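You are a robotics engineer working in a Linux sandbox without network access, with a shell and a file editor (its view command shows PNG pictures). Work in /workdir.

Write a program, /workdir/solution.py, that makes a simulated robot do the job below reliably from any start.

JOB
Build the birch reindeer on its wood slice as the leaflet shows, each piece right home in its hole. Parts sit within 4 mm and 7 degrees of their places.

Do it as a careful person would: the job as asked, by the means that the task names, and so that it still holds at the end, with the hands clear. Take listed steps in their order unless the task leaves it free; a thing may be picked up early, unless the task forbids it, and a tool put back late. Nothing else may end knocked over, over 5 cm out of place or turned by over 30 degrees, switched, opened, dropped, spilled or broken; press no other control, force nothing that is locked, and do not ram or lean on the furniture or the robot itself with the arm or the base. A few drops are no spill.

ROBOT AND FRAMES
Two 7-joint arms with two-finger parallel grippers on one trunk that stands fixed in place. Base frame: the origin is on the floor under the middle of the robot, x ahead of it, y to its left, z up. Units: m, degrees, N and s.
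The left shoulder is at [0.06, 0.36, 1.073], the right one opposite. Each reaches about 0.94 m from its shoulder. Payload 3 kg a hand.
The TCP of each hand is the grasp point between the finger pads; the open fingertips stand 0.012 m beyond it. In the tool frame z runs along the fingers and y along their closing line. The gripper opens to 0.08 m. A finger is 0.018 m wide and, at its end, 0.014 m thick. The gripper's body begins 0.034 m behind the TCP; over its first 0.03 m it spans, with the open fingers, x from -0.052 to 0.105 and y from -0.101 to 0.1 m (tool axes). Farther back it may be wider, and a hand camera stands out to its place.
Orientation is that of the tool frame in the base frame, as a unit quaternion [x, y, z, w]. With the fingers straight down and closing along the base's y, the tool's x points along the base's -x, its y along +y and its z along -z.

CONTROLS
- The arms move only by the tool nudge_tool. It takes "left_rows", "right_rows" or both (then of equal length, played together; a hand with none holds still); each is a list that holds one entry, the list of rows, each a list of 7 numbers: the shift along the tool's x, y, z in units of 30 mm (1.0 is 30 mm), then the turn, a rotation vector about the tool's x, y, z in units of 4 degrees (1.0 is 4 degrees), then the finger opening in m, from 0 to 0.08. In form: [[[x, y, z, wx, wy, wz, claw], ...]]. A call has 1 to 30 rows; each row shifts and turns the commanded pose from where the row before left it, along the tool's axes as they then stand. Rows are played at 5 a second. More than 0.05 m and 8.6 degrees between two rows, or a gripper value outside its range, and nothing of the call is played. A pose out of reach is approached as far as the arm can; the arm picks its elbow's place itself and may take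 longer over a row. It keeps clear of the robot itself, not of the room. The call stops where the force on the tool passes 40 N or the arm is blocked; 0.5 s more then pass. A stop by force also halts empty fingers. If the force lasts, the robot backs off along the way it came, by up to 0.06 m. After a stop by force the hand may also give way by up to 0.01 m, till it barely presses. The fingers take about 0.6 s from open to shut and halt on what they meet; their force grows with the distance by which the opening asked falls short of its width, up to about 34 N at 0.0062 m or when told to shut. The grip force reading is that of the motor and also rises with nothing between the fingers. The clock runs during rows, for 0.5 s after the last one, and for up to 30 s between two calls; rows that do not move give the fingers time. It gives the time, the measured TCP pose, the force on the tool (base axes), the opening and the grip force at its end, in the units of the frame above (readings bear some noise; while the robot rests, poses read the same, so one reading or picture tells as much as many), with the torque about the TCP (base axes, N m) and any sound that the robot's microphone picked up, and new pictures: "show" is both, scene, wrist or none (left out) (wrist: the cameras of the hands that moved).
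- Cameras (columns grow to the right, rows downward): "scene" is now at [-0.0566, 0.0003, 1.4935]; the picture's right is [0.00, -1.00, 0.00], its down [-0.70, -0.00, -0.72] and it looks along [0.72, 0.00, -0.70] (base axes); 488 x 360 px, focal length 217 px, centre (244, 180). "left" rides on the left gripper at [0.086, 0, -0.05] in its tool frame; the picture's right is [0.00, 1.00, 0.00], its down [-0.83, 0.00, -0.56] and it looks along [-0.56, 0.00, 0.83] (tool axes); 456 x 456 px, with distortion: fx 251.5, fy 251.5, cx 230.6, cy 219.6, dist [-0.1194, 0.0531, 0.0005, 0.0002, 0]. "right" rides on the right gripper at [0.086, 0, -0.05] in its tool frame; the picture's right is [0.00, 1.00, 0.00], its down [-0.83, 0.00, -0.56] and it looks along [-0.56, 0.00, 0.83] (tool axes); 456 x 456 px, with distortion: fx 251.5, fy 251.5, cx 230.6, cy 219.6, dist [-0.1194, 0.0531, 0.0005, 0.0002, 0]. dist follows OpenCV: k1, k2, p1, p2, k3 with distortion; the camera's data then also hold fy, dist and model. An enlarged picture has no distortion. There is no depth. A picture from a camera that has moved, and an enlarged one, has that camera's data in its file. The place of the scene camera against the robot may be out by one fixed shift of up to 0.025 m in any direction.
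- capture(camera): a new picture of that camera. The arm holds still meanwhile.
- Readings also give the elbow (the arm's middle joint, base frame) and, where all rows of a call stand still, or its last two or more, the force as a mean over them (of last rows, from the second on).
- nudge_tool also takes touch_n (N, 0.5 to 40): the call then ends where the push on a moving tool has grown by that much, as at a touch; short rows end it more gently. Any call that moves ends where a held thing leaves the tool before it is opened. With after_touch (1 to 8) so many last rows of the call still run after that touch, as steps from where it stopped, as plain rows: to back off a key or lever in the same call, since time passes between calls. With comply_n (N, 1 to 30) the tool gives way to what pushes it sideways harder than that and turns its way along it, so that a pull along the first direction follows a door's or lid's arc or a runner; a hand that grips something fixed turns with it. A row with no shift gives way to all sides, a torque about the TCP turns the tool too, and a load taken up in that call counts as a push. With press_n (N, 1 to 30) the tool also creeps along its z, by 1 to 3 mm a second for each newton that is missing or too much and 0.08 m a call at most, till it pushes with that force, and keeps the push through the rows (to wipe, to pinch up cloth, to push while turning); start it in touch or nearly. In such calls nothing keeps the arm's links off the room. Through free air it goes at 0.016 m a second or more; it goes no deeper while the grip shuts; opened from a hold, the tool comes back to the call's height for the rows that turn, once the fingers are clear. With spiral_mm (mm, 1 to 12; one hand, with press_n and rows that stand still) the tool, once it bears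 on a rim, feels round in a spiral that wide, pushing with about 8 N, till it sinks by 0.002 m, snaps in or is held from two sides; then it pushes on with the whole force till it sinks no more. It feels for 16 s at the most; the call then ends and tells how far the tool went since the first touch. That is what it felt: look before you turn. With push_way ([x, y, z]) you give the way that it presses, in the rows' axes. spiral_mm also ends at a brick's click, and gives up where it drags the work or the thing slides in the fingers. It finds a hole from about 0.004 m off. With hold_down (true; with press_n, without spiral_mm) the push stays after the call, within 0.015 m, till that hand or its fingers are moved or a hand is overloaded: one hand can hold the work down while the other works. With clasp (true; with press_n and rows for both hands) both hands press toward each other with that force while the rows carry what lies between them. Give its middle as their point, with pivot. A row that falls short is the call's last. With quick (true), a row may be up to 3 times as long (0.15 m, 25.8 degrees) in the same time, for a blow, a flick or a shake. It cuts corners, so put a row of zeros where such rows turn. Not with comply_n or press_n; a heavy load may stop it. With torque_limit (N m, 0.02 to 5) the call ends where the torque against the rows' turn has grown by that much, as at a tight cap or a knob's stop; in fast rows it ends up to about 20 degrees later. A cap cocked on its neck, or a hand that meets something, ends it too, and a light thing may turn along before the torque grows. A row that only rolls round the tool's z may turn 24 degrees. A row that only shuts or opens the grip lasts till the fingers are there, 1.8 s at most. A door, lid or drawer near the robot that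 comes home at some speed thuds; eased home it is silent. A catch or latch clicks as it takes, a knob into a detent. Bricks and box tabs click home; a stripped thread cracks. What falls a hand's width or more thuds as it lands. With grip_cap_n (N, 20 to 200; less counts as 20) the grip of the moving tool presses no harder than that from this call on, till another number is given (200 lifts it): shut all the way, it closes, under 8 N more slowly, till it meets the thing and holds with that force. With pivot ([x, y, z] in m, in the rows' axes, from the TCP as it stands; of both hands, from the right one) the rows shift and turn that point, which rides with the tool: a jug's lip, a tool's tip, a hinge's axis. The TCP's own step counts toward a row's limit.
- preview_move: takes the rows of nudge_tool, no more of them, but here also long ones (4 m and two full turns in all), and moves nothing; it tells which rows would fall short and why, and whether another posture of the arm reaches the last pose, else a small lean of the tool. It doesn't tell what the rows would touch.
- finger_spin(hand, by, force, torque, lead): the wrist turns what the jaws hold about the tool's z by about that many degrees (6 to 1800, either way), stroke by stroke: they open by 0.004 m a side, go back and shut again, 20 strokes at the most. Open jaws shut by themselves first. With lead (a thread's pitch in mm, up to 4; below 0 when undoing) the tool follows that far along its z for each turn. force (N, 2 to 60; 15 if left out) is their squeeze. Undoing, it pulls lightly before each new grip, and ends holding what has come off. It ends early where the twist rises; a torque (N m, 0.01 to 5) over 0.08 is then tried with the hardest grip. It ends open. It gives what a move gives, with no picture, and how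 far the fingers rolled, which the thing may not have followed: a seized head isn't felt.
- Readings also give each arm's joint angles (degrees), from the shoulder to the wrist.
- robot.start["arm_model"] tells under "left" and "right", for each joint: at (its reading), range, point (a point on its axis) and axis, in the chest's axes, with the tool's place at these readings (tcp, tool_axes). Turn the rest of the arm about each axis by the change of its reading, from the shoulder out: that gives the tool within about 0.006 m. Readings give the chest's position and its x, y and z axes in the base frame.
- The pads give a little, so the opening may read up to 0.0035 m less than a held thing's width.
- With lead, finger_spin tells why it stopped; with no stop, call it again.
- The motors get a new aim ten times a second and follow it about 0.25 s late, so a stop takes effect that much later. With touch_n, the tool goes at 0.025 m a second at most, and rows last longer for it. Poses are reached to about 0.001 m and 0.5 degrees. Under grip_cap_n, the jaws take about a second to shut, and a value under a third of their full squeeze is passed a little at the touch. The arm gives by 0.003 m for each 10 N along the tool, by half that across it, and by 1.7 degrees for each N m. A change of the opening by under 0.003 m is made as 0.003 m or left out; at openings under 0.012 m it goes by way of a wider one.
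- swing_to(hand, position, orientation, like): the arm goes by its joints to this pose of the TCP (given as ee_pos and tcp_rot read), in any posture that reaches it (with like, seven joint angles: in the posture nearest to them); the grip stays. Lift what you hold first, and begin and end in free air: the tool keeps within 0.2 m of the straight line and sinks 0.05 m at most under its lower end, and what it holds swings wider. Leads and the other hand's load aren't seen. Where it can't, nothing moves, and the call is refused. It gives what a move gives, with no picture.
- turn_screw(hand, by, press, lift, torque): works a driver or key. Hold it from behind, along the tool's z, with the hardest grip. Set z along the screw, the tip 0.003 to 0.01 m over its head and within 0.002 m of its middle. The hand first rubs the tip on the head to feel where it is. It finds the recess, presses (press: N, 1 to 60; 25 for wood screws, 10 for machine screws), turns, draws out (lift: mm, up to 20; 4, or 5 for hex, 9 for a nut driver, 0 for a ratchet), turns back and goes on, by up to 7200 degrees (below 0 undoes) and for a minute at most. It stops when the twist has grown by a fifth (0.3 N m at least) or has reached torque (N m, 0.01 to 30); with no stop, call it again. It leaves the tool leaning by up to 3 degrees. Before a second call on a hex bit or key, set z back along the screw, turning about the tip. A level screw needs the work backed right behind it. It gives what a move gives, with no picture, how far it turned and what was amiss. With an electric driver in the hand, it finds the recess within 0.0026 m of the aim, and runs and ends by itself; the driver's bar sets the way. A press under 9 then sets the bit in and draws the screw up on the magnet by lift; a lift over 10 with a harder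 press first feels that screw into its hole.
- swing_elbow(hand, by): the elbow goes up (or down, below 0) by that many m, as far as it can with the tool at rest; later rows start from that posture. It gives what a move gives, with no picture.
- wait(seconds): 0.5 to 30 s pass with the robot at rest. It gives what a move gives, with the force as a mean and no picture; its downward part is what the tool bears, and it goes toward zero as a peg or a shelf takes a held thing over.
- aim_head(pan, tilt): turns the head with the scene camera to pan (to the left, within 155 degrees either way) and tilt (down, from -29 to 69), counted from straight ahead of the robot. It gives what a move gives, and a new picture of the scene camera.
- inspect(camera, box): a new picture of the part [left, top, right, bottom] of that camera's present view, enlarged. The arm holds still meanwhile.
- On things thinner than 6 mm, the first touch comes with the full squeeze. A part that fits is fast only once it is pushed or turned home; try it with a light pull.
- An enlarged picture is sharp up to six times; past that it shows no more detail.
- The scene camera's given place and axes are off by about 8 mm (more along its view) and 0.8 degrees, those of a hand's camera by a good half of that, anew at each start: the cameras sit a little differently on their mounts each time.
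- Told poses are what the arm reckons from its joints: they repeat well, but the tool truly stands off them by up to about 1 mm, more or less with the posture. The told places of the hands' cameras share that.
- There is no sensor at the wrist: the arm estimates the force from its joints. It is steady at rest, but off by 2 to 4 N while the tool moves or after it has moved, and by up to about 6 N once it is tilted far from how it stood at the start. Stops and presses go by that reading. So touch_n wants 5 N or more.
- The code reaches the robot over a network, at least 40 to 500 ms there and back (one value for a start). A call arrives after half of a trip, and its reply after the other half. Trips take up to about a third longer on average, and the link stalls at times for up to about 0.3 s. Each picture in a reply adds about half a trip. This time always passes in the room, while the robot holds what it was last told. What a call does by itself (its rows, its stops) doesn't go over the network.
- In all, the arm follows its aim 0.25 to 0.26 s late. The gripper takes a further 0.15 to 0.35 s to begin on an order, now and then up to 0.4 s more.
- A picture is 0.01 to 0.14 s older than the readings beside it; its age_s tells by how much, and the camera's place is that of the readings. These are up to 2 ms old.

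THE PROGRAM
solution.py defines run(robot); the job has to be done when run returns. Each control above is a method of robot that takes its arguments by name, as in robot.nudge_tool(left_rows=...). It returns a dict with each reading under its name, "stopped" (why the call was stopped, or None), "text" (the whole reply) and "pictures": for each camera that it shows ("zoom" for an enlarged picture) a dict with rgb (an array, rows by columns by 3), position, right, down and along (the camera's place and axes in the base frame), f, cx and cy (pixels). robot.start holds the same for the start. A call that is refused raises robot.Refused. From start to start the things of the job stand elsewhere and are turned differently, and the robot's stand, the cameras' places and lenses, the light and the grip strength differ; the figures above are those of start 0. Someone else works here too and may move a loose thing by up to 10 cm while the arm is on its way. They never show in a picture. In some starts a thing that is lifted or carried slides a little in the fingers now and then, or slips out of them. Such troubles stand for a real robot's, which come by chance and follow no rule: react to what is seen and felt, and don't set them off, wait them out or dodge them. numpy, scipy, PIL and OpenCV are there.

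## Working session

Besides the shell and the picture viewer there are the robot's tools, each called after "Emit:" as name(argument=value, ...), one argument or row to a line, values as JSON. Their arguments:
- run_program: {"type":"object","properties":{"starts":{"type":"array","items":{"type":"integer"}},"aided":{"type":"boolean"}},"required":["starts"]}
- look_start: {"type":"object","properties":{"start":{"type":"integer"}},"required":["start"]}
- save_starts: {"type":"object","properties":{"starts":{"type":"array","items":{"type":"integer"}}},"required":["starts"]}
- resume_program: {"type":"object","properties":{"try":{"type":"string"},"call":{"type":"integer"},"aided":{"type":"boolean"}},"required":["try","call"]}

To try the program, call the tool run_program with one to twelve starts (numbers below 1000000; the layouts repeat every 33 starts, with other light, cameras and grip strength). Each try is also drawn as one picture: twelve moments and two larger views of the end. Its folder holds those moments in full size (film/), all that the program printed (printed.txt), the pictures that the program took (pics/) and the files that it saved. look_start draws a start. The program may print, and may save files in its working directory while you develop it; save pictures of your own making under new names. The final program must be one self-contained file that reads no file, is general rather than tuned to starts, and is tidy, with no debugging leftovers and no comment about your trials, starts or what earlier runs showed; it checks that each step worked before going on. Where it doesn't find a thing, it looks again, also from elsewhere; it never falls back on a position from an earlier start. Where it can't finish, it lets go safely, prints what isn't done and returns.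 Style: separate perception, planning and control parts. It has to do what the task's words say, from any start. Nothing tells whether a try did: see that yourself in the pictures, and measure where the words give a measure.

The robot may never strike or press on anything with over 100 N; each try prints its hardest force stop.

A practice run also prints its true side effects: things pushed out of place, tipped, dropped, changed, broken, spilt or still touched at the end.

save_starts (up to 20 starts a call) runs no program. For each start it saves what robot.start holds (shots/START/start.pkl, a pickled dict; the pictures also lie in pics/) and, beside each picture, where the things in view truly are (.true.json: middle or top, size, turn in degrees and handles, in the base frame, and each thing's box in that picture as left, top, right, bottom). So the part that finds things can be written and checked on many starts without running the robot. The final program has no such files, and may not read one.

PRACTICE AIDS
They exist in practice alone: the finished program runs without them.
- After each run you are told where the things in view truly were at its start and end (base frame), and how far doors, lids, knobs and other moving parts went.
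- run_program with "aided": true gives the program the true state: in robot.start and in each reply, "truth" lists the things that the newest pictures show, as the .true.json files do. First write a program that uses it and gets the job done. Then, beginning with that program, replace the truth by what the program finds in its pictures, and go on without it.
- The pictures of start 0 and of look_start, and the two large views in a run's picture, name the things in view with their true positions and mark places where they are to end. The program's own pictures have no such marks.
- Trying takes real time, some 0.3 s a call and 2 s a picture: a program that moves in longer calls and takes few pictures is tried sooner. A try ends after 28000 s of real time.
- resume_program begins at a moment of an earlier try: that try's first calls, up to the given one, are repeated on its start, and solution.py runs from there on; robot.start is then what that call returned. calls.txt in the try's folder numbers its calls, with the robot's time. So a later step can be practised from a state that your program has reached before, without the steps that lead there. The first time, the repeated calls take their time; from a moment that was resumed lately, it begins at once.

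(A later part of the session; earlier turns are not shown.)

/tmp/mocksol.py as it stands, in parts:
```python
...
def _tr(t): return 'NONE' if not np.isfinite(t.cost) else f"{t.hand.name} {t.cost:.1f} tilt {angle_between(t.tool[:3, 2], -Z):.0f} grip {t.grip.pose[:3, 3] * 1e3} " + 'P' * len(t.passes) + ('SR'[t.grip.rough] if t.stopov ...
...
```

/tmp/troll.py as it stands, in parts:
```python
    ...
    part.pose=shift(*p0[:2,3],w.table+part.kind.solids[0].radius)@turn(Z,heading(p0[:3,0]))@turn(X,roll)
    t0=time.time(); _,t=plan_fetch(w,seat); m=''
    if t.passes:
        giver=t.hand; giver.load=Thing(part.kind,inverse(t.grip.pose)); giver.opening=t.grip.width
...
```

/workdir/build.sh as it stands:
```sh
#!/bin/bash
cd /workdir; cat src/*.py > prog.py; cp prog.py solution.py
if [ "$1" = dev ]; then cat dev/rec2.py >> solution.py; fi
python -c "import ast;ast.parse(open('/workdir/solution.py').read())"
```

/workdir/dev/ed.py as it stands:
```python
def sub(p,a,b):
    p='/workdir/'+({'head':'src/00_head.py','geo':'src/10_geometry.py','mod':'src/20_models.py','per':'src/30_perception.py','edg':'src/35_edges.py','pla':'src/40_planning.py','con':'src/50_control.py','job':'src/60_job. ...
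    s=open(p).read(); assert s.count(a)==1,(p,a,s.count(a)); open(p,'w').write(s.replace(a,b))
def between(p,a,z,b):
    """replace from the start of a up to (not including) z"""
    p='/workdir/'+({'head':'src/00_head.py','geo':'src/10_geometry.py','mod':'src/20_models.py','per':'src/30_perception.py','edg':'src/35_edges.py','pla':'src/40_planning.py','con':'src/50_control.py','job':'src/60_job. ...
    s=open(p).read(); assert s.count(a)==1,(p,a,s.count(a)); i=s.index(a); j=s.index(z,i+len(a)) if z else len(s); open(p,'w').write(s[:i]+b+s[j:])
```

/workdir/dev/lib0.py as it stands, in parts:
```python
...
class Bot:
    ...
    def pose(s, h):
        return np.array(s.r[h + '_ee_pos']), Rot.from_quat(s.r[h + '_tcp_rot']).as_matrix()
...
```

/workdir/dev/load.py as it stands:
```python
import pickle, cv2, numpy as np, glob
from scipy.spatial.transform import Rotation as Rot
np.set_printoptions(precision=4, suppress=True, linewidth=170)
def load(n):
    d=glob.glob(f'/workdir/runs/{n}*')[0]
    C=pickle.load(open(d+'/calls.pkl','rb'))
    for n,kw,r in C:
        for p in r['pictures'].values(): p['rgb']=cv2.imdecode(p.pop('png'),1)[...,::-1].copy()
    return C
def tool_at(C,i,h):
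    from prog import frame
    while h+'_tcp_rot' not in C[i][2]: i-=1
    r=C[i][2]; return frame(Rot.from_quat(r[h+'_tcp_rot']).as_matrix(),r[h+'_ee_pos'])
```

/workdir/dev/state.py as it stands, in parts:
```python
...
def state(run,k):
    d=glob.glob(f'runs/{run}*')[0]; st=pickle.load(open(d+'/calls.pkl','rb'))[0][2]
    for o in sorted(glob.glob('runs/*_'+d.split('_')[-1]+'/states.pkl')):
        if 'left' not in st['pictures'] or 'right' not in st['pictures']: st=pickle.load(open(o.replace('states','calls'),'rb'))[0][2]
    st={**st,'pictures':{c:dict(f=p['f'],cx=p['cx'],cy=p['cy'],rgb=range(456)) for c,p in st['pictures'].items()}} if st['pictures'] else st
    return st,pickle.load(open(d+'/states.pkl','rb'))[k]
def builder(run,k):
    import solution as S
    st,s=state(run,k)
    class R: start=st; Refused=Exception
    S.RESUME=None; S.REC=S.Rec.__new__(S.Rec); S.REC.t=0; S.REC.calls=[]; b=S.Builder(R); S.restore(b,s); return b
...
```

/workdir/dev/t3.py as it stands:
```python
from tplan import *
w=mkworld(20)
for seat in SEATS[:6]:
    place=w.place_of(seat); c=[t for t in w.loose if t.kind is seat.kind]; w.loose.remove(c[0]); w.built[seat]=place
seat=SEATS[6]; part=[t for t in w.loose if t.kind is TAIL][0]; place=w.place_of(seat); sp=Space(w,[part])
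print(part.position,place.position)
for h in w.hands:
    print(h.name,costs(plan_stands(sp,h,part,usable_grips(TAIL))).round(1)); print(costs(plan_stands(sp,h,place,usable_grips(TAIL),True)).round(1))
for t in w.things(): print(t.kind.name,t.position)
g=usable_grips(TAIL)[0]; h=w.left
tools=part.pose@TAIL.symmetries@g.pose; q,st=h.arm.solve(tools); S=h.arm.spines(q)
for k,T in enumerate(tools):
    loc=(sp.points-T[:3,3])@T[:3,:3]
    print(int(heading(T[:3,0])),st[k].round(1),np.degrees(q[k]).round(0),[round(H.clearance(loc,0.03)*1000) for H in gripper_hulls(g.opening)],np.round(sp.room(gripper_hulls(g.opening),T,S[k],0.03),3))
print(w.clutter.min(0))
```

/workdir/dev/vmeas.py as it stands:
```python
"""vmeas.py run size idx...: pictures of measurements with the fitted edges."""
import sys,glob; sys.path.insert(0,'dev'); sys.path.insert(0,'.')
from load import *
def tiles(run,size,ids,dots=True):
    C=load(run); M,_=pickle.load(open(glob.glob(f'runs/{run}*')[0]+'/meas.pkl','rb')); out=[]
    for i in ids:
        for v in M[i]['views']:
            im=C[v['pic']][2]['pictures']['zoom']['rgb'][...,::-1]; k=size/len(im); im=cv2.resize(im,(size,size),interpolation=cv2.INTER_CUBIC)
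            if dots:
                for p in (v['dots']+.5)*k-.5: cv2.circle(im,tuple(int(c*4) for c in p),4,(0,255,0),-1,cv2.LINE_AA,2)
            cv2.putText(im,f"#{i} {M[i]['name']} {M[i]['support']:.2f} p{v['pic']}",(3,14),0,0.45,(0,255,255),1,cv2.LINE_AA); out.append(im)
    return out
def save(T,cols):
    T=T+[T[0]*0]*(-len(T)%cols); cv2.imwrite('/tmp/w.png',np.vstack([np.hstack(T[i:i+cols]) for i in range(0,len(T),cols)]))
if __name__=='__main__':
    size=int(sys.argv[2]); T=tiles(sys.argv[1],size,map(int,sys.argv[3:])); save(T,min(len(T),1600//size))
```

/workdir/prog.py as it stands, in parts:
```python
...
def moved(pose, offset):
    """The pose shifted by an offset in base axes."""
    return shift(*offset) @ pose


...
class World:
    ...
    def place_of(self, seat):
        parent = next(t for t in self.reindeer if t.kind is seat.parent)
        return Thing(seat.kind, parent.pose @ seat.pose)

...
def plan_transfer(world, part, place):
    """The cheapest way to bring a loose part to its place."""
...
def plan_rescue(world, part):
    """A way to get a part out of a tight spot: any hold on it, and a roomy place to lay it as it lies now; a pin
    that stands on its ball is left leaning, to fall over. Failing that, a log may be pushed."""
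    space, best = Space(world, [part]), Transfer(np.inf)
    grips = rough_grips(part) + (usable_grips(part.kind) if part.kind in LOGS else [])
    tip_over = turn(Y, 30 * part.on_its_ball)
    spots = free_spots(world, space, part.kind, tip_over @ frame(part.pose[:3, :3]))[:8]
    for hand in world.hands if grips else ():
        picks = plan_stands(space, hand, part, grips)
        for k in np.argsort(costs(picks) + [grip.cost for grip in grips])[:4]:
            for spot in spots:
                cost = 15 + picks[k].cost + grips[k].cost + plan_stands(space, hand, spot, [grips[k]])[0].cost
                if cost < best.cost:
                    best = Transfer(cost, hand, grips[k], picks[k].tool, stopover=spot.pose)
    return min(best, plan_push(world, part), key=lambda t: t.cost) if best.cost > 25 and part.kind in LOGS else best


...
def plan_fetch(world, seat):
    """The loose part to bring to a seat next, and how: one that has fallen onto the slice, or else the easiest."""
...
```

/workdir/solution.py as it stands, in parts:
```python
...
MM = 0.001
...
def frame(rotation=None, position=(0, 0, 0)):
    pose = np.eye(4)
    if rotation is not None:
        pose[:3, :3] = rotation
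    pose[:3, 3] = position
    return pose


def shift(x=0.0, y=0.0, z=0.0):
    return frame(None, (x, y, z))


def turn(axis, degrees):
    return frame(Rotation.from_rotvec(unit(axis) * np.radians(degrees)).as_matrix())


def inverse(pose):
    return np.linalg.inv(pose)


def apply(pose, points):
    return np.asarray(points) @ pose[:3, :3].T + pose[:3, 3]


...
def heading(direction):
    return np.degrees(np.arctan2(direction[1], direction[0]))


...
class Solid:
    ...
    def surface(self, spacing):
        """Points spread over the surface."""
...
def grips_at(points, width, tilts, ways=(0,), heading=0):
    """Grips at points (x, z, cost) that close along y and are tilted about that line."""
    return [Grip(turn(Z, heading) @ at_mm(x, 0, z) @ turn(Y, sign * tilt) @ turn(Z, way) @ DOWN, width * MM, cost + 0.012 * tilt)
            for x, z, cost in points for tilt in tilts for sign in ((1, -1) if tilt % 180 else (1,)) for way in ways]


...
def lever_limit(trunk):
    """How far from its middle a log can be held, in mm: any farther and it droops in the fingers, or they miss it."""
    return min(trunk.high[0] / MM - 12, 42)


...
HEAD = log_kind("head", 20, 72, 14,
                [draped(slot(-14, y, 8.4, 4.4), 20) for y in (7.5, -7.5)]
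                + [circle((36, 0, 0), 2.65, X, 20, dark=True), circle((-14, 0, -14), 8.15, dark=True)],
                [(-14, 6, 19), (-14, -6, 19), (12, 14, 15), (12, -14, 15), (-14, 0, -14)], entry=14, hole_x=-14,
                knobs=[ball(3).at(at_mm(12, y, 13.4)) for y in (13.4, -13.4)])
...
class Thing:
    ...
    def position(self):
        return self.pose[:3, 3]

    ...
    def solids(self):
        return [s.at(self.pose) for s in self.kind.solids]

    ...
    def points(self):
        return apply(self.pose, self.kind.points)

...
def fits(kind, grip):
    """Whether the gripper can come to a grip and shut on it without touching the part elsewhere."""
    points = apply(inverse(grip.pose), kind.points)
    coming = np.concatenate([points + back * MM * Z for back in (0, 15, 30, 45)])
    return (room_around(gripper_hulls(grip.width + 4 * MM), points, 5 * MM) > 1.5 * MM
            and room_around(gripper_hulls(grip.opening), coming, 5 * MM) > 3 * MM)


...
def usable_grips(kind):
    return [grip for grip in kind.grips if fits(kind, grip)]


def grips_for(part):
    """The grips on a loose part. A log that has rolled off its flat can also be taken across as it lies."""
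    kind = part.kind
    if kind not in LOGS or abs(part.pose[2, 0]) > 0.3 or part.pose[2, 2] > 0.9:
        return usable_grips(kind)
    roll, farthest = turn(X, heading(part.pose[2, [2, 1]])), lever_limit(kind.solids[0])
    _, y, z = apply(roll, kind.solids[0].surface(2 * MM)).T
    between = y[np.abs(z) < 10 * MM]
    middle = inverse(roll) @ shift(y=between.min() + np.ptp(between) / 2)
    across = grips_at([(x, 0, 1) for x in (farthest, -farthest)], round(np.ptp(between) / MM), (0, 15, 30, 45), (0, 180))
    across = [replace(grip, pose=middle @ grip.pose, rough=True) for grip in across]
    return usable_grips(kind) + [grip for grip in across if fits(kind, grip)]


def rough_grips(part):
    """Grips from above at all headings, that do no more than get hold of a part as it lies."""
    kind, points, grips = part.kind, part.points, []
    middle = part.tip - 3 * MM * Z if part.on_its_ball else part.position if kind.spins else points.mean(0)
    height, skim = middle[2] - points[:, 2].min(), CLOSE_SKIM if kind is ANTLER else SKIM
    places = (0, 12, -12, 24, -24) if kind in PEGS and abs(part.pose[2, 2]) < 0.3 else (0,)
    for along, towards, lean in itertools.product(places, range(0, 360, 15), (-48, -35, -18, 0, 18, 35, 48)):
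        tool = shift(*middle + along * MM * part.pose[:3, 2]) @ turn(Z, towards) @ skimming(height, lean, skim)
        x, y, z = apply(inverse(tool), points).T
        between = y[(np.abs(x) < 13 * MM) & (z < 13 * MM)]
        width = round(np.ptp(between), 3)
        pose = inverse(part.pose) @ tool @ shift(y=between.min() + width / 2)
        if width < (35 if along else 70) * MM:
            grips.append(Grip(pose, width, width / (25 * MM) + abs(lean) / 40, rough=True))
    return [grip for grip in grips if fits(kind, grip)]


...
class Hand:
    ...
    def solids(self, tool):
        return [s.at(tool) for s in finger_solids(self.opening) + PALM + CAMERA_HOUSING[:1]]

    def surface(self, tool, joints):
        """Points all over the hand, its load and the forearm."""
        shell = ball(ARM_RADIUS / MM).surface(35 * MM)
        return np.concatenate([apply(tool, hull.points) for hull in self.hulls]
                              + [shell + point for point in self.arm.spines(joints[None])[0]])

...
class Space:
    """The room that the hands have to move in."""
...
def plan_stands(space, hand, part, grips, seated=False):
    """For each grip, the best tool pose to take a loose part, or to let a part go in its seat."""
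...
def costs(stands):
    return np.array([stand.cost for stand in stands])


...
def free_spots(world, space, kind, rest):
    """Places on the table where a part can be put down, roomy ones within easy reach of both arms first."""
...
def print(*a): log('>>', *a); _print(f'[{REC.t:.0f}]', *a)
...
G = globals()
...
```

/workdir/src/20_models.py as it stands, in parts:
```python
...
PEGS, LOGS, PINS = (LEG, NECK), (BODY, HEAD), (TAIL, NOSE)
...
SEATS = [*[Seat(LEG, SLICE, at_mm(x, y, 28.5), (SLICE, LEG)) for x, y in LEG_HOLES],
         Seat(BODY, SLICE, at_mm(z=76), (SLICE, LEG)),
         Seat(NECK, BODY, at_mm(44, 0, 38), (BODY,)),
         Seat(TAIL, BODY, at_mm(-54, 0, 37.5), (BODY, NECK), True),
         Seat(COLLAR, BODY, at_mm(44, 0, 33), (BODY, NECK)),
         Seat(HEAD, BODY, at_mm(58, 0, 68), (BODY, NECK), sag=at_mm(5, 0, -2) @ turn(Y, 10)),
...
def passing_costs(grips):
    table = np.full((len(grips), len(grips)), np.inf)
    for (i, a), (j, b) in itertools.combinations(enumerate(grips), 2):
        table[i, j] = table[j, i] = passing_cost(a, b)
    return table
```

```bash
cd /workdir && export OMP_NUM_THREADS=1; python - <<'E'
import sys; sys.path.insert(0,'dev')
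from ed import *
between('mod',"    roll, farthest = turn(X, heading","def rough_grips(part):",'''    roll, farthest = turn(X, heading(part.pose[2, [2, 1]])), lever_limit(kind.solids[0])
    _, y, z = apply(roll, kind.solids[0].surface(2 * MM)).T
    between = y[np.abs(z - 3 * MM) < 13 * MM]
    middle = inverse(roll) @ shift(y=between.min() + np.ptp(between) / 2)
    places = [(x, 3, 1) for x in np.linspace(-farthest, farthest, 7)]
    across = [replace(grip, pose=middle @ grip.pose, rough=True)
              for grip in grips_at(places, round(np.ptp(between) / MM), (0, 15, 30, 45), (0, 180))]
    return usable_grips(kind) + [grip for grip in across if fits(kind, grip)]


''')
E
./build.sh dev; cat > /tmp/t2.py <<'E'
import sys,time; sys.path.insert(0,'/workdir/dev'); sys.path.insert(0,'/workdir')
import state, solution as S
from solution import *
from builtins import print
b=state.builder('041_start204',23); w=b.world
part=next(t for t in w.loose if t.kind is HEAD); p0=part.pose; print(p0[:3,3],heading(p0[:3,0]))
part.pose=shift(0.7588,0.3388,w.table+0.02)@turn(Z,-101.5)@turn(X,129.4)
space=Space(w,[part]); G=grips_for(part); n=len(usable_grips(HEAD))
for h in w.hands:
    c=costs(plan_stands(space,h,part,G))
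    print(h.name,[(k>=n,(G[k].pose[:3,3]*1e3).round(),round(c[k],1)) for k in np.argsort(c)[:8] if np.isfinite(c[k])])
R=rough_grips(part); print(len(R), [np.sort(costs(plan_stands(space,h,part,R)))[:4] for h in w.hands])
print(len(free_spots(w,space,HEAD,frame(part.pose[:3,:3]))))
import matplotlib; matplotlib.use('Agg'); import matplotlib.pyplot as plt
P=space.points; P=P[np.linalg.norm(P[:,:2]-part.position[:2],axis=1)<0.16]; o=np.argsort(P[:,2]); plt.figure(figsize=(8,7)); plt.scatter(-P[o,1],P[o,0],c=P[o,2]-w.table,s=9); plt.colorbar(); plt.plot(-part.points[:,1],part.points[:,0],'r.',ms=1); plt.axis('equal'); plt.savefig('/tmp/w.png')
E
python /tmp/t2.py
```

```text
[0.76 0.34 0.75] -104.10795421506234
left [(np.True_, array([-16.,   2.,  -2.]), np.float64(3.2)), (np.True_, array([-24.,   2.,  -2.]), np.float64(3.3))]
right []
30 [array([inf, inf, inf, inf]), array([inf, inf, inf, inf])]
24Traceback (most recent call last):
  File "/tmp/t2.py", line 14, in <module>
    import matplotlib; matplotlib.use('Agg'); import matplotlib.pyplot as plt
    ^^^^^^^^^^^^^^^^^
ModuleNotFoundError: No module named 'matplotlib'
```

```bash
cd /workdir && export OMP_NUM_THREADS=1; head -11 /tmp/t2.py | grep -v "print(h.name" | head -8 > /tmp/t3.py; cat >> /tmp/t3.py <<'E'
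place=w.place_of(SEATS[8]); P=passing_costs(G)
d=lambda k:f"{k}{'*' if k>=n else ''} x{G[k].pose[0,3]*1e3:.0f} z{G[k].pose[:3,2].round(2)} cam{G[k].pose[:3,0].round(1)}"
for h in w.hands:
    c=costs(plan_stands(space,h,place,G[:n],True)); print(h.name,np.isfinite(c).sum(),sorted({round(G[k].pose[0,3]*1e3) for k in np.flatnonzero(np.isfinite(c))}))
    if h is w.right:
        pk=costs(plan_stands(space,w.left,part,G))
        for k in np.flatnonzero(np.isfinite(pk)):
            t=np.flatnonzero(np.isfinite(P[k,:n])); print(d(k),len(t),[ (d(j),round(P[k,j],1),round(c[j],1)) for j in t[np.argsort(c[t])][:4]])
print(np.isfinite(P[:n,:n]).sum(), n, _tr(plan_transfer(w,part,place)) if 0 else S._tr(plan_transfer(w,part,place)))
E
python /tmp/t3.py
```

```text
[0.76 0.34 0.75] -104.10795421506234
left 132 [-24, -16, -8, 0, 8, 16, 24]
right 110 [-24, -16, -8, 0, 8, 16, 24]
296* x-24 z[-0.26 -0.75  0.61] cam[-1.   0.2 -0.2] 14 [('171 x16 z[-0.57  0.17 -0.8 ] cam[-0.8 -0.1  0.6]', np.float64(1.0), np.float64(inf)), ('172 x16 z[-0.57  0.17 -0.8 ] cam[ 0.8  0.1 -0.6]', np.float64(1.0), np.float64(inf)), ('177 x24 z[-0.26  0.2  -0.94] cam[-1.  -0.1  0.3]', np.float64(0.8), np.float64(inf)), ('178 x24 z[-0.26  0.2  -0.94] cam[ 1.   0.1 -0.3]', np.float64(0.8), np.float64(inf))]
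306* x-16 z[-0.26 -0.75  0.61] cam[-1.   0.2 -0.2] 2 [('181 x24 z[-0.57  0.17 -0.8 ] cam[-0.8 -0.1  0.6]', np.float64(1.0), np.float64(inf)), ('182 x24 z[-0.57  0.17 -0.8 ] cam[ 0.8  0.1 -0.6]', np.float64(1.0), np.float64(inf))]
4024 294 NONE
```

```bash
cd /workdir && export OMP_NUM_THREADS=1; python - <<'E'
import sys; sys.path.insert(0,'dev')
from ed import *
sub('pla',"(usable_grips(part.kind) if part.kind in LOGS else [])","(grips_for(part) if part.kind in LOGS else [])")
E
./build.sh dev; python - <<'E'
s=open('/tmp/troll.py').read()
s=s.replace("""    t0=time.time(); _,t=plan_fetch(w,seat); m=''
    if t.passes:""","""    for it in range(3):
      t0=time.time(); _,t=plan_fetch(w,seat); m=''
      if t.stopover is None and t.push is None: break
      print('  ',name,roll,S._tr(t),'->',None if t.stopover is None else (t.stopover[:3,3]*1e3).round(),f'{time.time()-t0:.0f}s',flush=True); part.pose=t.stopover if t.push is None else moved(part.pose,t.push)
    if t.passes:""")
open('/tmp/troll.py','w').write(s)
E
(python /tmp/troll.py 041_start204 23 head 129 231 180 165 90 60 285 > /tmp/a.txt 2>&1 & python /tmp/troll.py 041_start204 9 body 129 180 200 90 60 255 300 > /tmp/b.txt 2>&1; wait); cat /tmp/a.txt /tmp/b.txt
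```

```text
   head 129 left 19.1 tilt 15 grip [-16.     2.42  -1.77] R -> [639.  99. 761.] 22s
head 129 32 right 7.1 tilt 15 grip [-24.     2.42  -1.77] P (0.04, True) meet ok 3s
   head 231 left 19.0 tilt 15 grip [-16.    -2.42  -1.77] R -> [639.  99. 761.] 20s
head 231 32 right 7.1 tilt 15 grip [-24.    -2.42  -1.77] P (0.04, True) meet ok 4s
head 180 82 left 8.4 tilt 30 grip [-24.   0.  -3.] P (0.04, True) meet ok 23s
head 165 82 left 9.0 tilt 30 grip [-24.     0.78  -2.9 ] P (0.04, True) meet ok 22s
   head 90 left 19.1 tilt 15 grip [-16.   3.   3.] R -> [639.  99. 759.] 23s
head 90 62 right 7.9 tilt 15 grip [-24.   3.   3.] P (0.034, True) meet ok 6s
   head 60 left 19.1 tilt 15 grip [-16.     2.38   1.88] R -> [639.  99. 759.] 18s
head 60 36 left 1.9 tilt 30 grip [0. 0. 6.]  (0.07200000000000001, False)  1s
   head 285 left 17.6 tilt 15 grip [-16.    -2.53   2.15] R -> [639.  99. 759.] 20s
   head 285 left 7.6 tilt 15 grip [-16.    -2.53   2.15] R -> [619. 119. 775.] 18s
head 285 0 right 1.4 tilt 60 grip [0. 0. 5.]  (0.04, False)  1s
body 129 38 right 6.5 tilt 15 grip [-42.     2.47  -1.71] P (0.052000000000000005, True) meet ok 4s
body 180 62 right 6.2 tilt 0 grip [42.  0. -3.] P (0.052000000000000005, True) meet ok 3s
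body 200 44 right 6.2 tilt 0 grip [-42.    -1.02  -2.82] P (0.052000000000000005, True) meet ok 2s
body 90 38 right 7.2 tilt 15 grip [-42.    3.    4.5] P (0.043000000000000003, True) meet ok 3s
   body 60 right 7.6 tilt 0 grip [0.   2.22 2.15] R -> [639.  79. 807.] 10s
body 60 0 right 0.9 tilt 70 grip [0. 0. 5.]  (0.052000000000000005, False)  0s
body 255 38 right 6.7 tilt 15 grip [-42.    -3.67   2.09] P (0.046, True) meet ok 4s
   body 300 right 7.6 tilt 15 grip [42.   -2.22  2.15] R -> [ 639. -161.  807.] 10s
body 300 0 left 1.2 tilt 70 grip [0. 0. 5.]  (0.052000000000000005, False)  0s
```

```bash
cd /workdir && cat /tmp/stock.py; python dev/state.py 041_start204 21; sed -n '494,497p' runs/041_start204/calls.txt | cut -c1-140
```

```text
_work = Builder.work
def work(b):
    b.take_stock(1); _work(b)
Builder.work = work
resume at call 495 add head
494 870.9 s nudge_tool
495 871.1 s inspect
496 902.6 s swing_to
497 904.2 s nudge_tool
```

Emit:
resume_program(
  try="041_start204",
  call=495,
)

```text
start 204: the program ran to its end; ended at 3526 s after 1168 calls; force stops 0; side effects: none; picture: runs/042_start204/film.png
truly, at the start (base frame, m): small birch slice middle [0.733, -0.031, 0.752], turned -89.0 degrees; thin birch leg middle [0.648, 0.323, 0.788], turned -79.0 degrees; thin birch leg middle [0.707, 0.334, 0.788], turned -79.0 degrees; thin birch leg middle [0.658, 0.269, 0.788], turned -79.0 degrees; thin birch leg middle [0.717, 0.28, 0.788], turned -79.0 degrees; reindeer body middle [0.631, -0.248, 0.761], turned -91.0 degrees; thick birch neck middle [0.695, 0.158, 0.77], turned 117.0 degrees; red collar ring middle [0.889, 0.266, 0.747], turned -4.0 degrees; reindeer head middle [0.839, 0.142, 0.757], turned 27.0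 degrees; brown antler middle [0.764, -0.295, 0.781], turned -11.0 degrees; brown antler middle [0.772, -0.251, 0.781], turned -11.0 degrees; red nose middle [0.873, -0.139, 0.758], turned 12.0 degrees; white pompom tail middle [0.621, -0.082, 0.76], turned -13.0 degrees; tall red candle middle [0.67, 0.84, 0.801], turned -90.0 degrees; silver ball pick middle [0.695, 0.762, 0.773], turned -90.0 degrees; antler block middle [0.76, -0.221, 0.75], turned -11.0 degrees
truly, at the end (base frame, m): small birch slice middle [0.732, -0.031, 0.752], turned -89.0 degrees; thin birch leg middle [0.745, -0.073, 0.792], turned -134.0 degrees; thin birch leg middle [0.723, -0.073, 0.792], turned 55.0 degrees; reindeer body middle [0.733, -0.031, 0.844], turned -89.0 degrees; red collar ring middle [0.732, 0.013, 0.873], turned 23.0 degrees; reindeer head middle [0.731, 0.03, 0.91], turned -88.0 degrees; red nose middle [0.715, 0.195, 0.758], turned -73.0 degrees; boxwood pick middle [0.668, 0.41, 0.773], turned -90.0 degrees; brass candle cup middle [0.647, 0.485, 0.756], turned -90.0 degrees; brass candle cup middle [0.647, 0.555, 0.756], turned -90.0 degrees; brass candle cup middle [0.647, 0.625, 0.756], turned -90.0 degrees; boxwood pick middle [0.746, 0.41, 0.773], turned -90.0 degrees; silver ball pick middle [0.695, 0.762, 0.773], turned -90.0 degrees; large birch slice middle [0.8, 0.59, 0.769], turned -90.0 degrees; leg block middle [0.687, 0.274, 0.75], turned -79.0 degrees; greenery block middle [0.785, 0.41, 0.752], turned -90.0 degrees
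[894] Setback: no way was found to bring the head to its place.
[1050] Setback: no way was found to bring the head to its place.
[1214] Setback: no way was found to bring the head to its place.
[1554] The head is in.
[1636] The antler is in.
[1718] The antler is in.
[1852] Setback: the nose is no longer in the left hand.
[1994] Setback: no way was found to bring the nose to its place.
[2148] Setback: no way was found to bring the nose to its place.
[2270] Setback: no way was found to bring the nose to its place.
[2385] Setback: no way was found to bring the nose to its place.
[2555] Setback: no way was found to bring the nose to its place.
[2699] Setback: no way was found to bring the nose to its place.
[2872] Setback: no way was found to bring the nose to its place.
[3048] Setback: no way was found to bring the nose to its place.
[3192] Setback: no way was found to bring the nose to its place.
[3380] Setback: no way was found to bring the nose to its place.
[3504] Setback: no way was found to bring the nose to its place.
[3526] Not done: nose
real 2409s cpu 860s calls 1169 pics 274
```

```bash
cd /workdir; grep -v "home_in\|glide at\|SEATED\|check \|ROLLING\|? x2\|slice GUIDE\|WOBBLE\|plan_review" runs/042_start204/log.txt | awk '$1<2300' | cut -c1-200 | grep -v "antler \(LOAD\|SLID\|STAND\)\|has_entered\|side_views" | head -110
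```

```text
   0.0 -- S0 call 0 add head
   0.0 plan_rescue head NONE (1.6s)
   0.0 plan_fetch head NONE (15.4s)
 894.5 measure #0 head STANDING x2 sup 0.30 n399 d [ 0.2  0.8 -0.2] [-0.1  0.9 -0.6] 
 894.5 measure #1 head STANDING x2 sup 0.30 n418 d [0.2 0.8 0.2] [-0.4 -0.6 -0.5] 
 894.5 measure #2 head FALLEN x2 sup 0.43 n411 d [0.  0.5 5.5] [ 0.8  1.3 -0.6] 
 894.5 measure #12 head FALLEN x2 sup 0.46 n430 d [-0.   0.5  5.4] [ 1.4  4.7 -0.5] 
 894.5 plan_rescue head NONE 
 894.5 plan_fetch head NONE (15.3s)
 894.5 >> Setback: no way was found to bring the head to its place.
 894.5 -- S1 call 6 take_stock
 972.6 find slice[733 -30 763]77 
 991.0 find nose[ 875 -139  766]0 antler block[ 760 -221  759]169 leg block[687 275 759]102 antler[ 747 -293  760]-10 antler[ 756 -248  760]-11 head[758 339 753]77 (3.6s)
 991.0 -- S2 call 51 add head
 991.0 plan_fetch head left 5.6 tilt 20 grip [16.  0.  5.]  
1020.6 measure #35 head STANDING x2 sup 0.28 n460 d [-0.8 -0.2  1.1] [ 1.  -0.3  2. ] 
1020.6 measure #36 head STANDING x2 sup 0.25 n399 d [-0.6 -0.6 -0.4] [0.3 0.4 2.1] 
1020.6 measure #37 head FALLEN x2 sup 0.42 n461 d [0.2 0.  5.8] [1.  4.6 2.2] 
1020.6 measure #47 head FALLEN x2 sup 0.44 n423 d [0.3 0.1 5.8] [0.9 3.3 2.2] 
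1020.6 plan_rescue head NONE 
1020.6 plan_fetch head NONE (13.7s)
1049.8 measure #57 head FALLEN x2 sup 0.81 n396 d [-0.7  0.1 -1.3] [ 0.6 -0.3 -0.2] 
1049.8 measure #67 head FALLEN x2 sup 0.64 n377 d [-0.7  0.1 -1.3] [ 0.5 -0.3 -0.2] 
1049.8 plan_rescue head NONE 
1049.8 plan_fetch head NONE (14.7s)
1049.8 >> Setback: no way was found to bring the head to its place.
1049.8 -- S3 call 68 take_stock
1134.1 find slice[732 -32 763]78 
1149.2 find nose[ 875 -139  766]0 antler block[ 760 -221  759]169 leg block[687 274 759]100 antler[ 747 -292  760]-10 antler[ 756 -248  760]-11 head[759 337 753]-104 (4.0s)
1149.2 -- S4 call 116 add head
1149.2 plan_fetch head left 6.0 tilt 20 grip [-16.   0.   5.]  
1177.6 measure #91 head STANDING x2 sup 0.28 n401 d [-1.1  0.8 -0.5] [0.6 0.2 3. ] 
1177.6 measure #92 head STANDING x2 sup 0.28 n461 d [-1.3  1.4  1.3] [ 0.9 -0.3  3. ] 
1177.6 measure #93 head FALLEN x2 sup 0.45 n423 d [-0.1  1.7  6.1] [1.2 4.8 3.2] 
1177.6 measure #103 head FALLEN x2 sup 0.42 n460 d [-0.1  1.7  6.1] [1.2 4.8 3.2] 
1177.6 plan_rescue head NONE (1.6s)
1177.6 plan_fetch head NONE (17.8s)
1213.5 measure #113 head FALLEN x2 sup 0.82 n395 d [-0.4  0.  -1.8] [ 0.5 -0.5 -0.2] 
1213.5 measure #123 head FALLEN x2 sup 0.64 n376 d [-0.3  0.  -1.8] [ 0.5 -0.5 -0.2] 
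1213.5 plan_rescue head NONE (1.5s)
1213.5 plan_fetch head NONE (17.7s)
1213.5 >> Setback: no way was found to bring the head to its place.
1213.5 -- S5 call 130 take_stock
1298.0 find slice[732 -31 763]78 
1317.3 find nose[ 874 -139  766]0 antler block[ 760 -222  759]169 leg block[687 275 759]101 antler[ 747 -293  760]-9 antler[ 756 -248  760]-11 head[759 337 753]-104 (3.9s)
1317.3 -- S6 call 175 add head
1317.3 plan_fetch head left 4.9 tilt 20 grip [-16.   0.   5.]  
1352.0 measure #146 head STANDING x2 sup 0.36 n432 d [-1.8  3.7 -1. ] [-0.4  0.3  3. ] 
1352.0 measure #147 head STANDING x2 sup 0.36 n391 d [-1.8  3.7 -1. ] [-0.4  0.3  3. ] 
1352.0 measure #148 head FALLEN x2 sup 0.26 n457 d [-1.3  3.7  1. ] [-3.7  2.3  3.8] 
1352.0 measure #158 head FALLEN x2 sup 0.36 n399 d [-1.5  5.2 -1.1] [-3.  -6.8  3.3] 
1352.0 plan_rescue head left 19.0 tilt 15 grip [-24.     2.39  -1.82] R 
1352.0 plan_fetch head left 19.0 tilt 15 grip [-24.     2.39  -1.82] R (17.5s)
1389.7 measure #168 head FALLEN x2 sup 0.89 n391 d [1.  0.5 0.3] [-0.   0.5  0.2] 
1389.7 measure #178 head FALLEN x2 sup 0.67 n432 d [1.1 0.6 0.3] [0.  0.3 0.2] 
1405.3 take width 38.8 
1407.3 -- S7 call 199 put_down
1420.1 measure #188 head ROLLED x2 sup 0.71 n265 d [-1.2  0.5  0.1] [ 0.3 -0.1 -0.1] 
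1437.3 plan_fetch head right 7.1 tilt 15 grip [-24.     2.39  -1.82] P (2.8s)
1458.3 measure #189 head FALLEN x2 sup 0.87 n392 d [ 0.5 -0.1 -1.5] [-0.2 -0.  -0.5] 
1458.3 measure #199 head FALLEN x2 sup 0.64 n432 d [ 0.5 -0.1 -1.6] [-0.1 -0.2 -0.4] 
1473.0 take width 38.8 
1474.9 -- S8 call 236 pass_on
1493.3 measure #209 head ROLLED x2 sup 0.94 n309 d [-0.5 -0.4 -0. ] [-0.1  0.   0.3] 
1504.3 measure #210 head PASSING x1 sup 0.91 n213 d [-0.9  0.7  0.4] [-0.3  0.1 -0. ] 
1512.3 take width 38.2 
1523.8 -- S9 call 263 put_in head
1523.8 plan_peek [  0.41 -24.97  14.05] tilt 30 
1538.1 measure #211 body GUIDE x1 sup 0.89 n172 d [-0.4  0.6 -0.3] [-0.2  0.4 -0. ] 
1538.1 measure #212 body ? x1 sup 0.83 n66 d [ 0.3 -0.9 -0.3] [ 0.1 -0.1  0.3] 
1538.1 measure #213 head ROLLED x2 sup 0.78 n245 d [-0.3  0.6 -0.4] [-0.3 -0.3  0.6] 
1538.1 line_up arm err [-0.2  1.  -0.6] tip [-9.8   0.71 27.49] mouth [731.86  13.1  907.7 ] (1.5s)
1549.6 slide_in True 
1553.8 >> The head is in.
1553.8 -- S10 call 284 add antler
1553.8 plan_fetch antler right 0.9 tilt 15 grip [13.  0. 37.]  
1583.8 take width 4.0 
1585.7 -- S11 call 302 put_in antler
1585.7 plan_peek [-0.06  1.22 13.95] tilt 16 
1606.8 measure #218 head ? x1 sup 0.83 n238 d [ 0.4  0.1 -0.4] [-0.4  0.1 -0.1] 
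1606.8 measure #219 head ? x1 sup 0.83 n237 d [ 0.4  0.1 -0.5] [-0.4  0.1 -0.1] 
1606.8 line_up arm err [ 0.2 -0.3  0.6] tip [-0.92 -0.14 54.09] mouth [724.73  16.65 927.21] (2.9s)
1631.9 slide_in True (1.6s)
1636.1 >> The antler is in.
1636.1 -- S12 call 342 add antler
1636.1 plan_fetch antler right 0.3 tilt 15 grip [10.  0. 28.]  
1657.7 measure #228 antler FALLEN x2 sup 0.64 n470 d [-1.3 -0.2  1.5] [ 1.1 -0.4  0. ] 
1657.7 measure #229 antler FALLEN x2 sup 0.35 n519 d [-0.5 -1.7  2.2] [-0.8 -1.5 -1.8] 
1666.6 take width 4.0 
1668.5 -- S13 call 360 put_in antler
1668.5 plan_peek [ 0.06  1.35 13.93] tilt 16 
1687.1 measure #231 head ? x1 sup 0.92 n208 d [ 0.9 -0.3 -0.2] [-0.1 -0.1 -0.1] 
1687.1 measure #232 head ? x1 sup 0.91 n208 d [ 1.  -0.3 -0.3] [-0.2 -0.1 -0.1] 
1687.1 line_up arm err [-0.2 -0.7  0.5] tip [21.46 -0.52 39.45] mouth [738.67  16.87 926.82] (7.6s)
1713.4 slide_in True (7.1s)
1717.6 >> The antler is in.
1717.6 -- S14 call 389 add nose
1717.6 plan_fetch nose right 13.3 tilt 27 grip [-3.08  0.    9.06] S (5.6s)
1742.9 measure #266 nose FALLEN x2 sup 0.58 n96 d [-1.1 -0.9  1.6] [ 0.  0. -0.] 
1742.9 measure #267 nose STANDING x2 sup 0.54 n160 d [0.  0.1 1.6] [ 0.2  0.6 -0.3] 
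1742.9 measure #268 nose FALLEN x2 sup 0.64 n160 d [-0.4 -0.1  0.4] [ 0.1 -1.1  0. ] 
1753.2 take width 18.1 
1754.9 -- S15 call 407 put_down
1773.8 measure #269 nose LOAD x2 sup 0.72 n139 d [-1.5 -0.2  2.1] [ 0.7 -2.5 -0.8] 
1791.1 plan_fetch nose left 3.8 tilt 0 grip [-3.58  0.    4.17]  
1814.3 measure #270 nose FALLEN x2 sup 0.76 n96 d [-0.2 -0.2  0.1] [ 0. -0. -0.] 
1814.3 measure #271 nose STANDING x2 sup 0.81 n141 d [-0.  -0.   0.1] [-0.6 -0.6  0.3] 
1824.2 take width 18.4 
1826.1 -- S16 call 446 put_in nose
1826.1 plan_peek [ 5.34 16.57 22.76] tilt 27 
```

```bash
cd /workdir && grep -v "home_in\|glide at\|SEATED\|check \|ROLLING\|? x2\|slice GUIDE\|WOBBLE\|plan_review" runs/042_start204/log.txt | awk '$1>1826 && $1<2400' | cut -c1-170 | head -50; python dev/vmeas.py 042_start204 400 $(grep "nose FALLEN" runs/042_start204/log.txt | awk '$1>1900{print substr($3,2)}' | sed -n '1p;3p')
```

```text
1826.1 -- S16 call 446 put_in nose
1826.1 plan_peek [ 5.34 16.57 22.76] tilt 27 
1847.1 side_views eye-tip [array([-172., -189.,   81.]), array([ 130., -157.,  178.])] (2.0s)
1847.1 measure #273 head ? x1 sup 0.94 n108 d [-1.3  0.2  0.6] [ 0.1 -0.1 -0. ] 
1847.1 measure #274 head ? x1 sup 0.95 n118 d [-1.3 -0.7  0.7] [-0.5 -0.1 -0.1] 
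1847.1 measure #275 nose ROLLED x3 sup 0.70 n175 d [-0.   0.4 -0.6] [-0.   0.1 -0. ] 
1847.1 line_up arm err [-0.7  0.3 -0.9] tip [-28.68   0.31  13.5 ] mouth [730.01  64.51 902.7 ] (3.0s)
1851.6    !! 460 ['stopped in row 2 (left hand): the held thing left the tool; the commanded pose is now the measured one']
1851.6 >> Setback: the nose is no longer in the left hand.
1851.6 -- S17 call 460 take_stock
1918.7 find slice[732 -32 763]77 
1936.7 find antler block[ 760 -222  759]168 leg block[687 275 759]101 nose[715 192 749]-119! (3.5s)
1936.7 -- S18 call 509 add nose
1936.7 plan_rescue nose left 21.0 tilt 0 grip [ 5.06 -1.91 -0.29] R (3.7s)
1936.7 plan_fetch nose left 21.0 tilt 0 grip [ 5.06 -1.91 -0.29] R (9.4s)
1970.5 measure #289 nose FALLEN x2 sup 0.54 n58 d [-0.4  0.9  0.6] [ 0. -0.  0.] 
1970.5 measure #290 nose STANDING x2 sup 0.55 n60 d [ 0.  -0.1  0.5] [-0.   0.   0.3] 
1970.5 measure #291 nose FALLEN x2 sup 0.56 n60 d [-0.  0.  0.] [-0.   0.1  0.2] 
1970.5 plan_rescue nose NONE (4.2s)
1970.5 plan_fetch nose NONE (10.1s)
1993.6 measure #292 nose FALLEN x2 sup 0.56 n78 d [ 0.1  0.4 -0.6] [ 0. -0.  0.] 
1993.6 measure #293 nose STANDING x2 sup 0.56 n81 d [-0. -0. -0.] [-0.   0.   0.1] 
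1993.6 measure #294 nose FALLEN x2 sup 0.56 n81 d [-0.  0.  0.] [-0.  0.  0.] 
1993.6 plan_rescue nose NONE (4.1s)
1993.6 plan_fetch nose NONE (9.7s)
1993.6 >> Setback: no way was found to bring the nose to its place.
1993.6 -- S19 call 527 take_stock
2067.1 find slice[733 -32 763]76 
2082.2 find antler block[ 760 -223  759]169 leg block[686 274 759]101 nose[715 192 751]-127! (2.5s)
2082.2 -- S20 call 574 add nose
2082.2 plan_rescue nose NONE (3.8s)
2082.2 plan_fetch nose NONE (9.7s)
2108.1 measure #308 nose FALLEN x2 sup 0.52 n71 d [0.6 1.4 0.6] [-0.  0.  0.] 
2108.1 measure #309 nose STANDING x2 sup 0.52 n73 d [ 0.  -0.   0.5] [-0.  0.  0.] 
2108.1 measure #310 nose FALLEN x2 sup 0.53 n72 d [-0.  0.  0.] [-0.  0.  0.] 
2108.1 plan_fetch nose left 6.7 tilt 15 grip [-4.39  0.    5.86]  
2123.9 measure #311 nose FALLEN x2 sup 0.50 n68 d [-0.2 -0.3 -0.1] [ 0. -0.  0.] 
2123.9 measure #312 nose STANDING x2 sup 0.54 n74 d [-0.  -0.1  0.2] [ 0.   0.  -0.2] 
2123.9 measure #313 nose FALLEN x2 sup 0.52 n74 d [ 0. -0. -0.] [ 0.2  0.3 -0.2] 
2123.9 plan_rescue nose NONE (4.5s)
2123.9 plan_fetch nose NONE (10.8s)
2148.5 measure #314 nose FALLEN x2 sup 0.51 n71 d [-0.1  0.5  0.8] [-0.  0.  0.] 
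2148.5 measure #315 nose STANDING x2 sup 0.52 n72 d [ 0.2 -0.1  0.8] [-0.   0.   0.1] 
2148.5 measure #316 nose FALLEN x2 sup 0.53 n72 d [ 0.1 -0.  -0. ] [-0.1  0.   0.2] 
2148.5 plan_rescue nose NONE (4.2s)
2148.5 plan_fetch nose NONE (10.2s)
2148.5 >> Setback: no way was found to bring the nose to its place.
2148.5 -- S21 call 597 take_stock
2220.3 find slice[732 -32 763]77 
2238.4 find leg block[687 275 759]101 antler block[ 760 -222  759]169 nose[715 192 749]-114! (2.5s)
```

View /tmp/w.png

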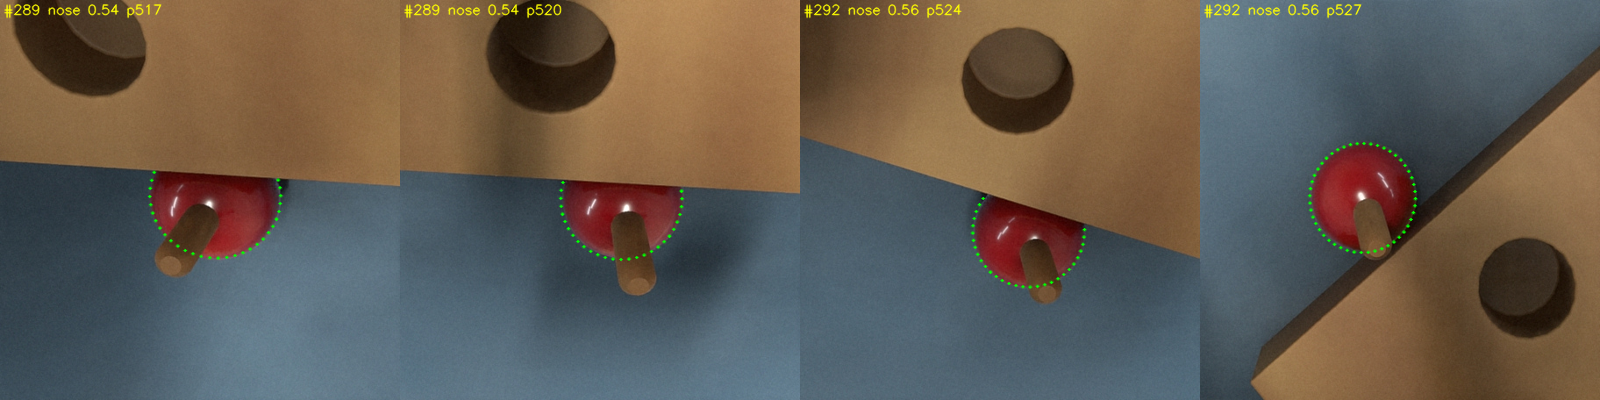

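```bash
cd /workdir && for r in runs/0[2-4]*; do n=$(grep -c "no longer in the .* hand\|left the tool" $r/printed.txt 2>/dev/null); [ "$n" -gt 0 ] 2>/dev/null && echo "$(basename $r) $(grep -o 'the [a-z]* is no longer in the' $r/printed.txt | awk '{printf "%s ", $2}') $(grep -c 'is built' $r/printed.txt)"; done; cat dev/cover.py; cat dev/near.py
```

```text
028_start82 nose  0
031_start115 leg  0
035_start144 leg  1
035_start149 leg leg  0
038_start149 leg  0
041_start204 head  0
041_start206 tail  1
042_start204 nose  0
"""cover.py kind n: how often a fallen part can be brought to its place."""
import sys,os; sys.path.insert(0,'.'); sys.path.insert(0,'dev')
from mock import *
def world(n):
    M=Mock(n); setup(M); S.REC=S.Rec(M); b=S.Builder(S.REC); w=b.world
    w.slice=next(t for t in M.things if t.kind is SLICE); w.loose=[t for t in M.things if t.kind is not SLICE]; w.clutter=S.Survey.clutter(None,None)
    f=f'/tmp/facing{n}.pkl'
    if not os.path.exists(f): pickle.dump(plan_facing(w),open(f,'wb'))
    w.slice.pose=pickle.load(open(f,'rb')); return w
def case(n,seat,rest,rng):
    w=world(n)
    for s in SEATS[:SEATS.index(seat)]:
        w.built[s]=w.settled_in(s); p=next((t for t in w.loose if t.kind is s.kind),None)
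        if p: w.loose.remove(p)
    part=next((t for t in w.loose if t.kind is seat.kind),None)
    if part is None: return None
    w.loose=[t for t in w.loose if t.kind is not seat.kind]+[t for t in w.loose if t.kind is seat.kind][1:]
    sp=Space(w)
    while True:
        xy=part.position[:2]+rng.normal(size=2)*0.05
        t=Thing(seat.kind,shift(*xy,0.74)@turn(Z,rng.uniform(0,360))@seat.kind.rests[rest])
        if sp.tree.query(t.points)[0].min()>3*MM and min(o.kind.distance(apply(inverse(o.pose),t.points)).min() for o in w.things())>0 and 0.52<xy[0]<0.86: return w,t,sp.tree.query(t.points)[0].min()
if __name__=='__main__':
    for spec in sys.argv[2:]:
        si,rest=map(int,spec.split(':')); seat=SEATS[si]; rng=np.random.default_rng(si); out=[]; t0=time.time()
        for k in range(int(sys.argv[1])):
            c=case((k*7+si)%33,seat,rest,rng)
            if c is None: continue
            w,t,room=c; w.loose=[o for o in w.loose if o.kind is not t.kind]+[t]; w.clutter=w.clutter+(0.015,0,0); tr=plan_fetch(w,seat)[1]
            out.append(f"{tr.cost:.0f}{'P'*len(tr.passes)}{'SR'[tr.grip.rough]*(tr.stopover is not None)}" if np.isfinite(tr.cost) else f'NONE[{k}:{room*1e3:.0f}mm x{t.position[0]:.2f}]')
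        sys.stdout.write(f'{seat.kind.name} {spec} grips {len(usable_grips(seat.kind))} {time.time()-t0:.0f}s '+' '.join(out)+'\n'); sys.stdout.flush()
"""near.py run t0 t1 [mm]: closest passes of hands and forearms by what the program knew."""
import sys,glob; sys.path.insert(0,'dev'); sys.path.insert(0,'.')
import state, solution as S, numpy as np, pickle
from solution import *
run=sys.argv[1]; t0,t1=map(float,sys.argv[2:4]); lim=float(sys.argv[4]) if len(sys.argv)>4 else 25
d=glob.glob(f'runs/{run}*')[0]; C=pickle.load(open(d+'/calls.pkl','rb')); ST=pickle.load(open(d+'/states.pkl','rb'))
st=C[0][2]
st=state.state(run,0)[0]
class R: start=st; Refused=Exception
S.RESUME=None; S.REC=S.Rec.__new__(S.Rec); S.REC.t=0; S.REC.calls=[]; b=S.Builder(R); w=b.world
Q={h:np.radians(C[0][2][h.name+'_joint angles']) for h in w.hands}; last=None
for i,(n,kw,r) in enumerate(C):
    if n not in('nudge_tool','swing_to'): continue
    s=[s for s in ST if s['call']<i]
    h=w.left if kw.get('left_rows') or kw.get('hand')=='left' else w.right
    q0=Q[h]; Q[h]=q1=np.radians(r[h.name+'_joint angles'])
    if not s or not t0<=r['t']<=t1: continue
    if s[-1] is not last: last=s[-1]; restore(b,last); things=[(t.kind.name,t.points) for t in w.things()]+[('clutter',w.clutter)]; trees=[cKDTree(p) for _,p in things]
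    q=np.linspace(q0,q1,10); T=h.arm.forward(q)[0]; sp=h.arm.spines(q); best={}
    for (name,p),tree in zip(things,trees):
        a=tree.query(sp)[0]-ARM_RADIUS; k=np.unravel_index(a.argmin(),a.shape)
        if a.min()*1e3<lim: best[f'arm{k[1]}-{name}@{k[0]}']=round(a.min()*1e3)
        for j,hull in enumerate(gripper_hulls(round(max(r[h.name+'_width'],0),3))):
            c=[hull.clearance(apply(inverse(t),p),0.05) for t in T]
            if min(c)*1e3<lim: best[f'{"FPC"[j]}-{name}@{np.argmin(c)}']=round(min(c)*1e3)
    S._print(i,r['t'],n[:5],h.name[0],np.round(r[h.name+'_ee_pos'],3),np.degrees(q1).round().astype(int),best)
```

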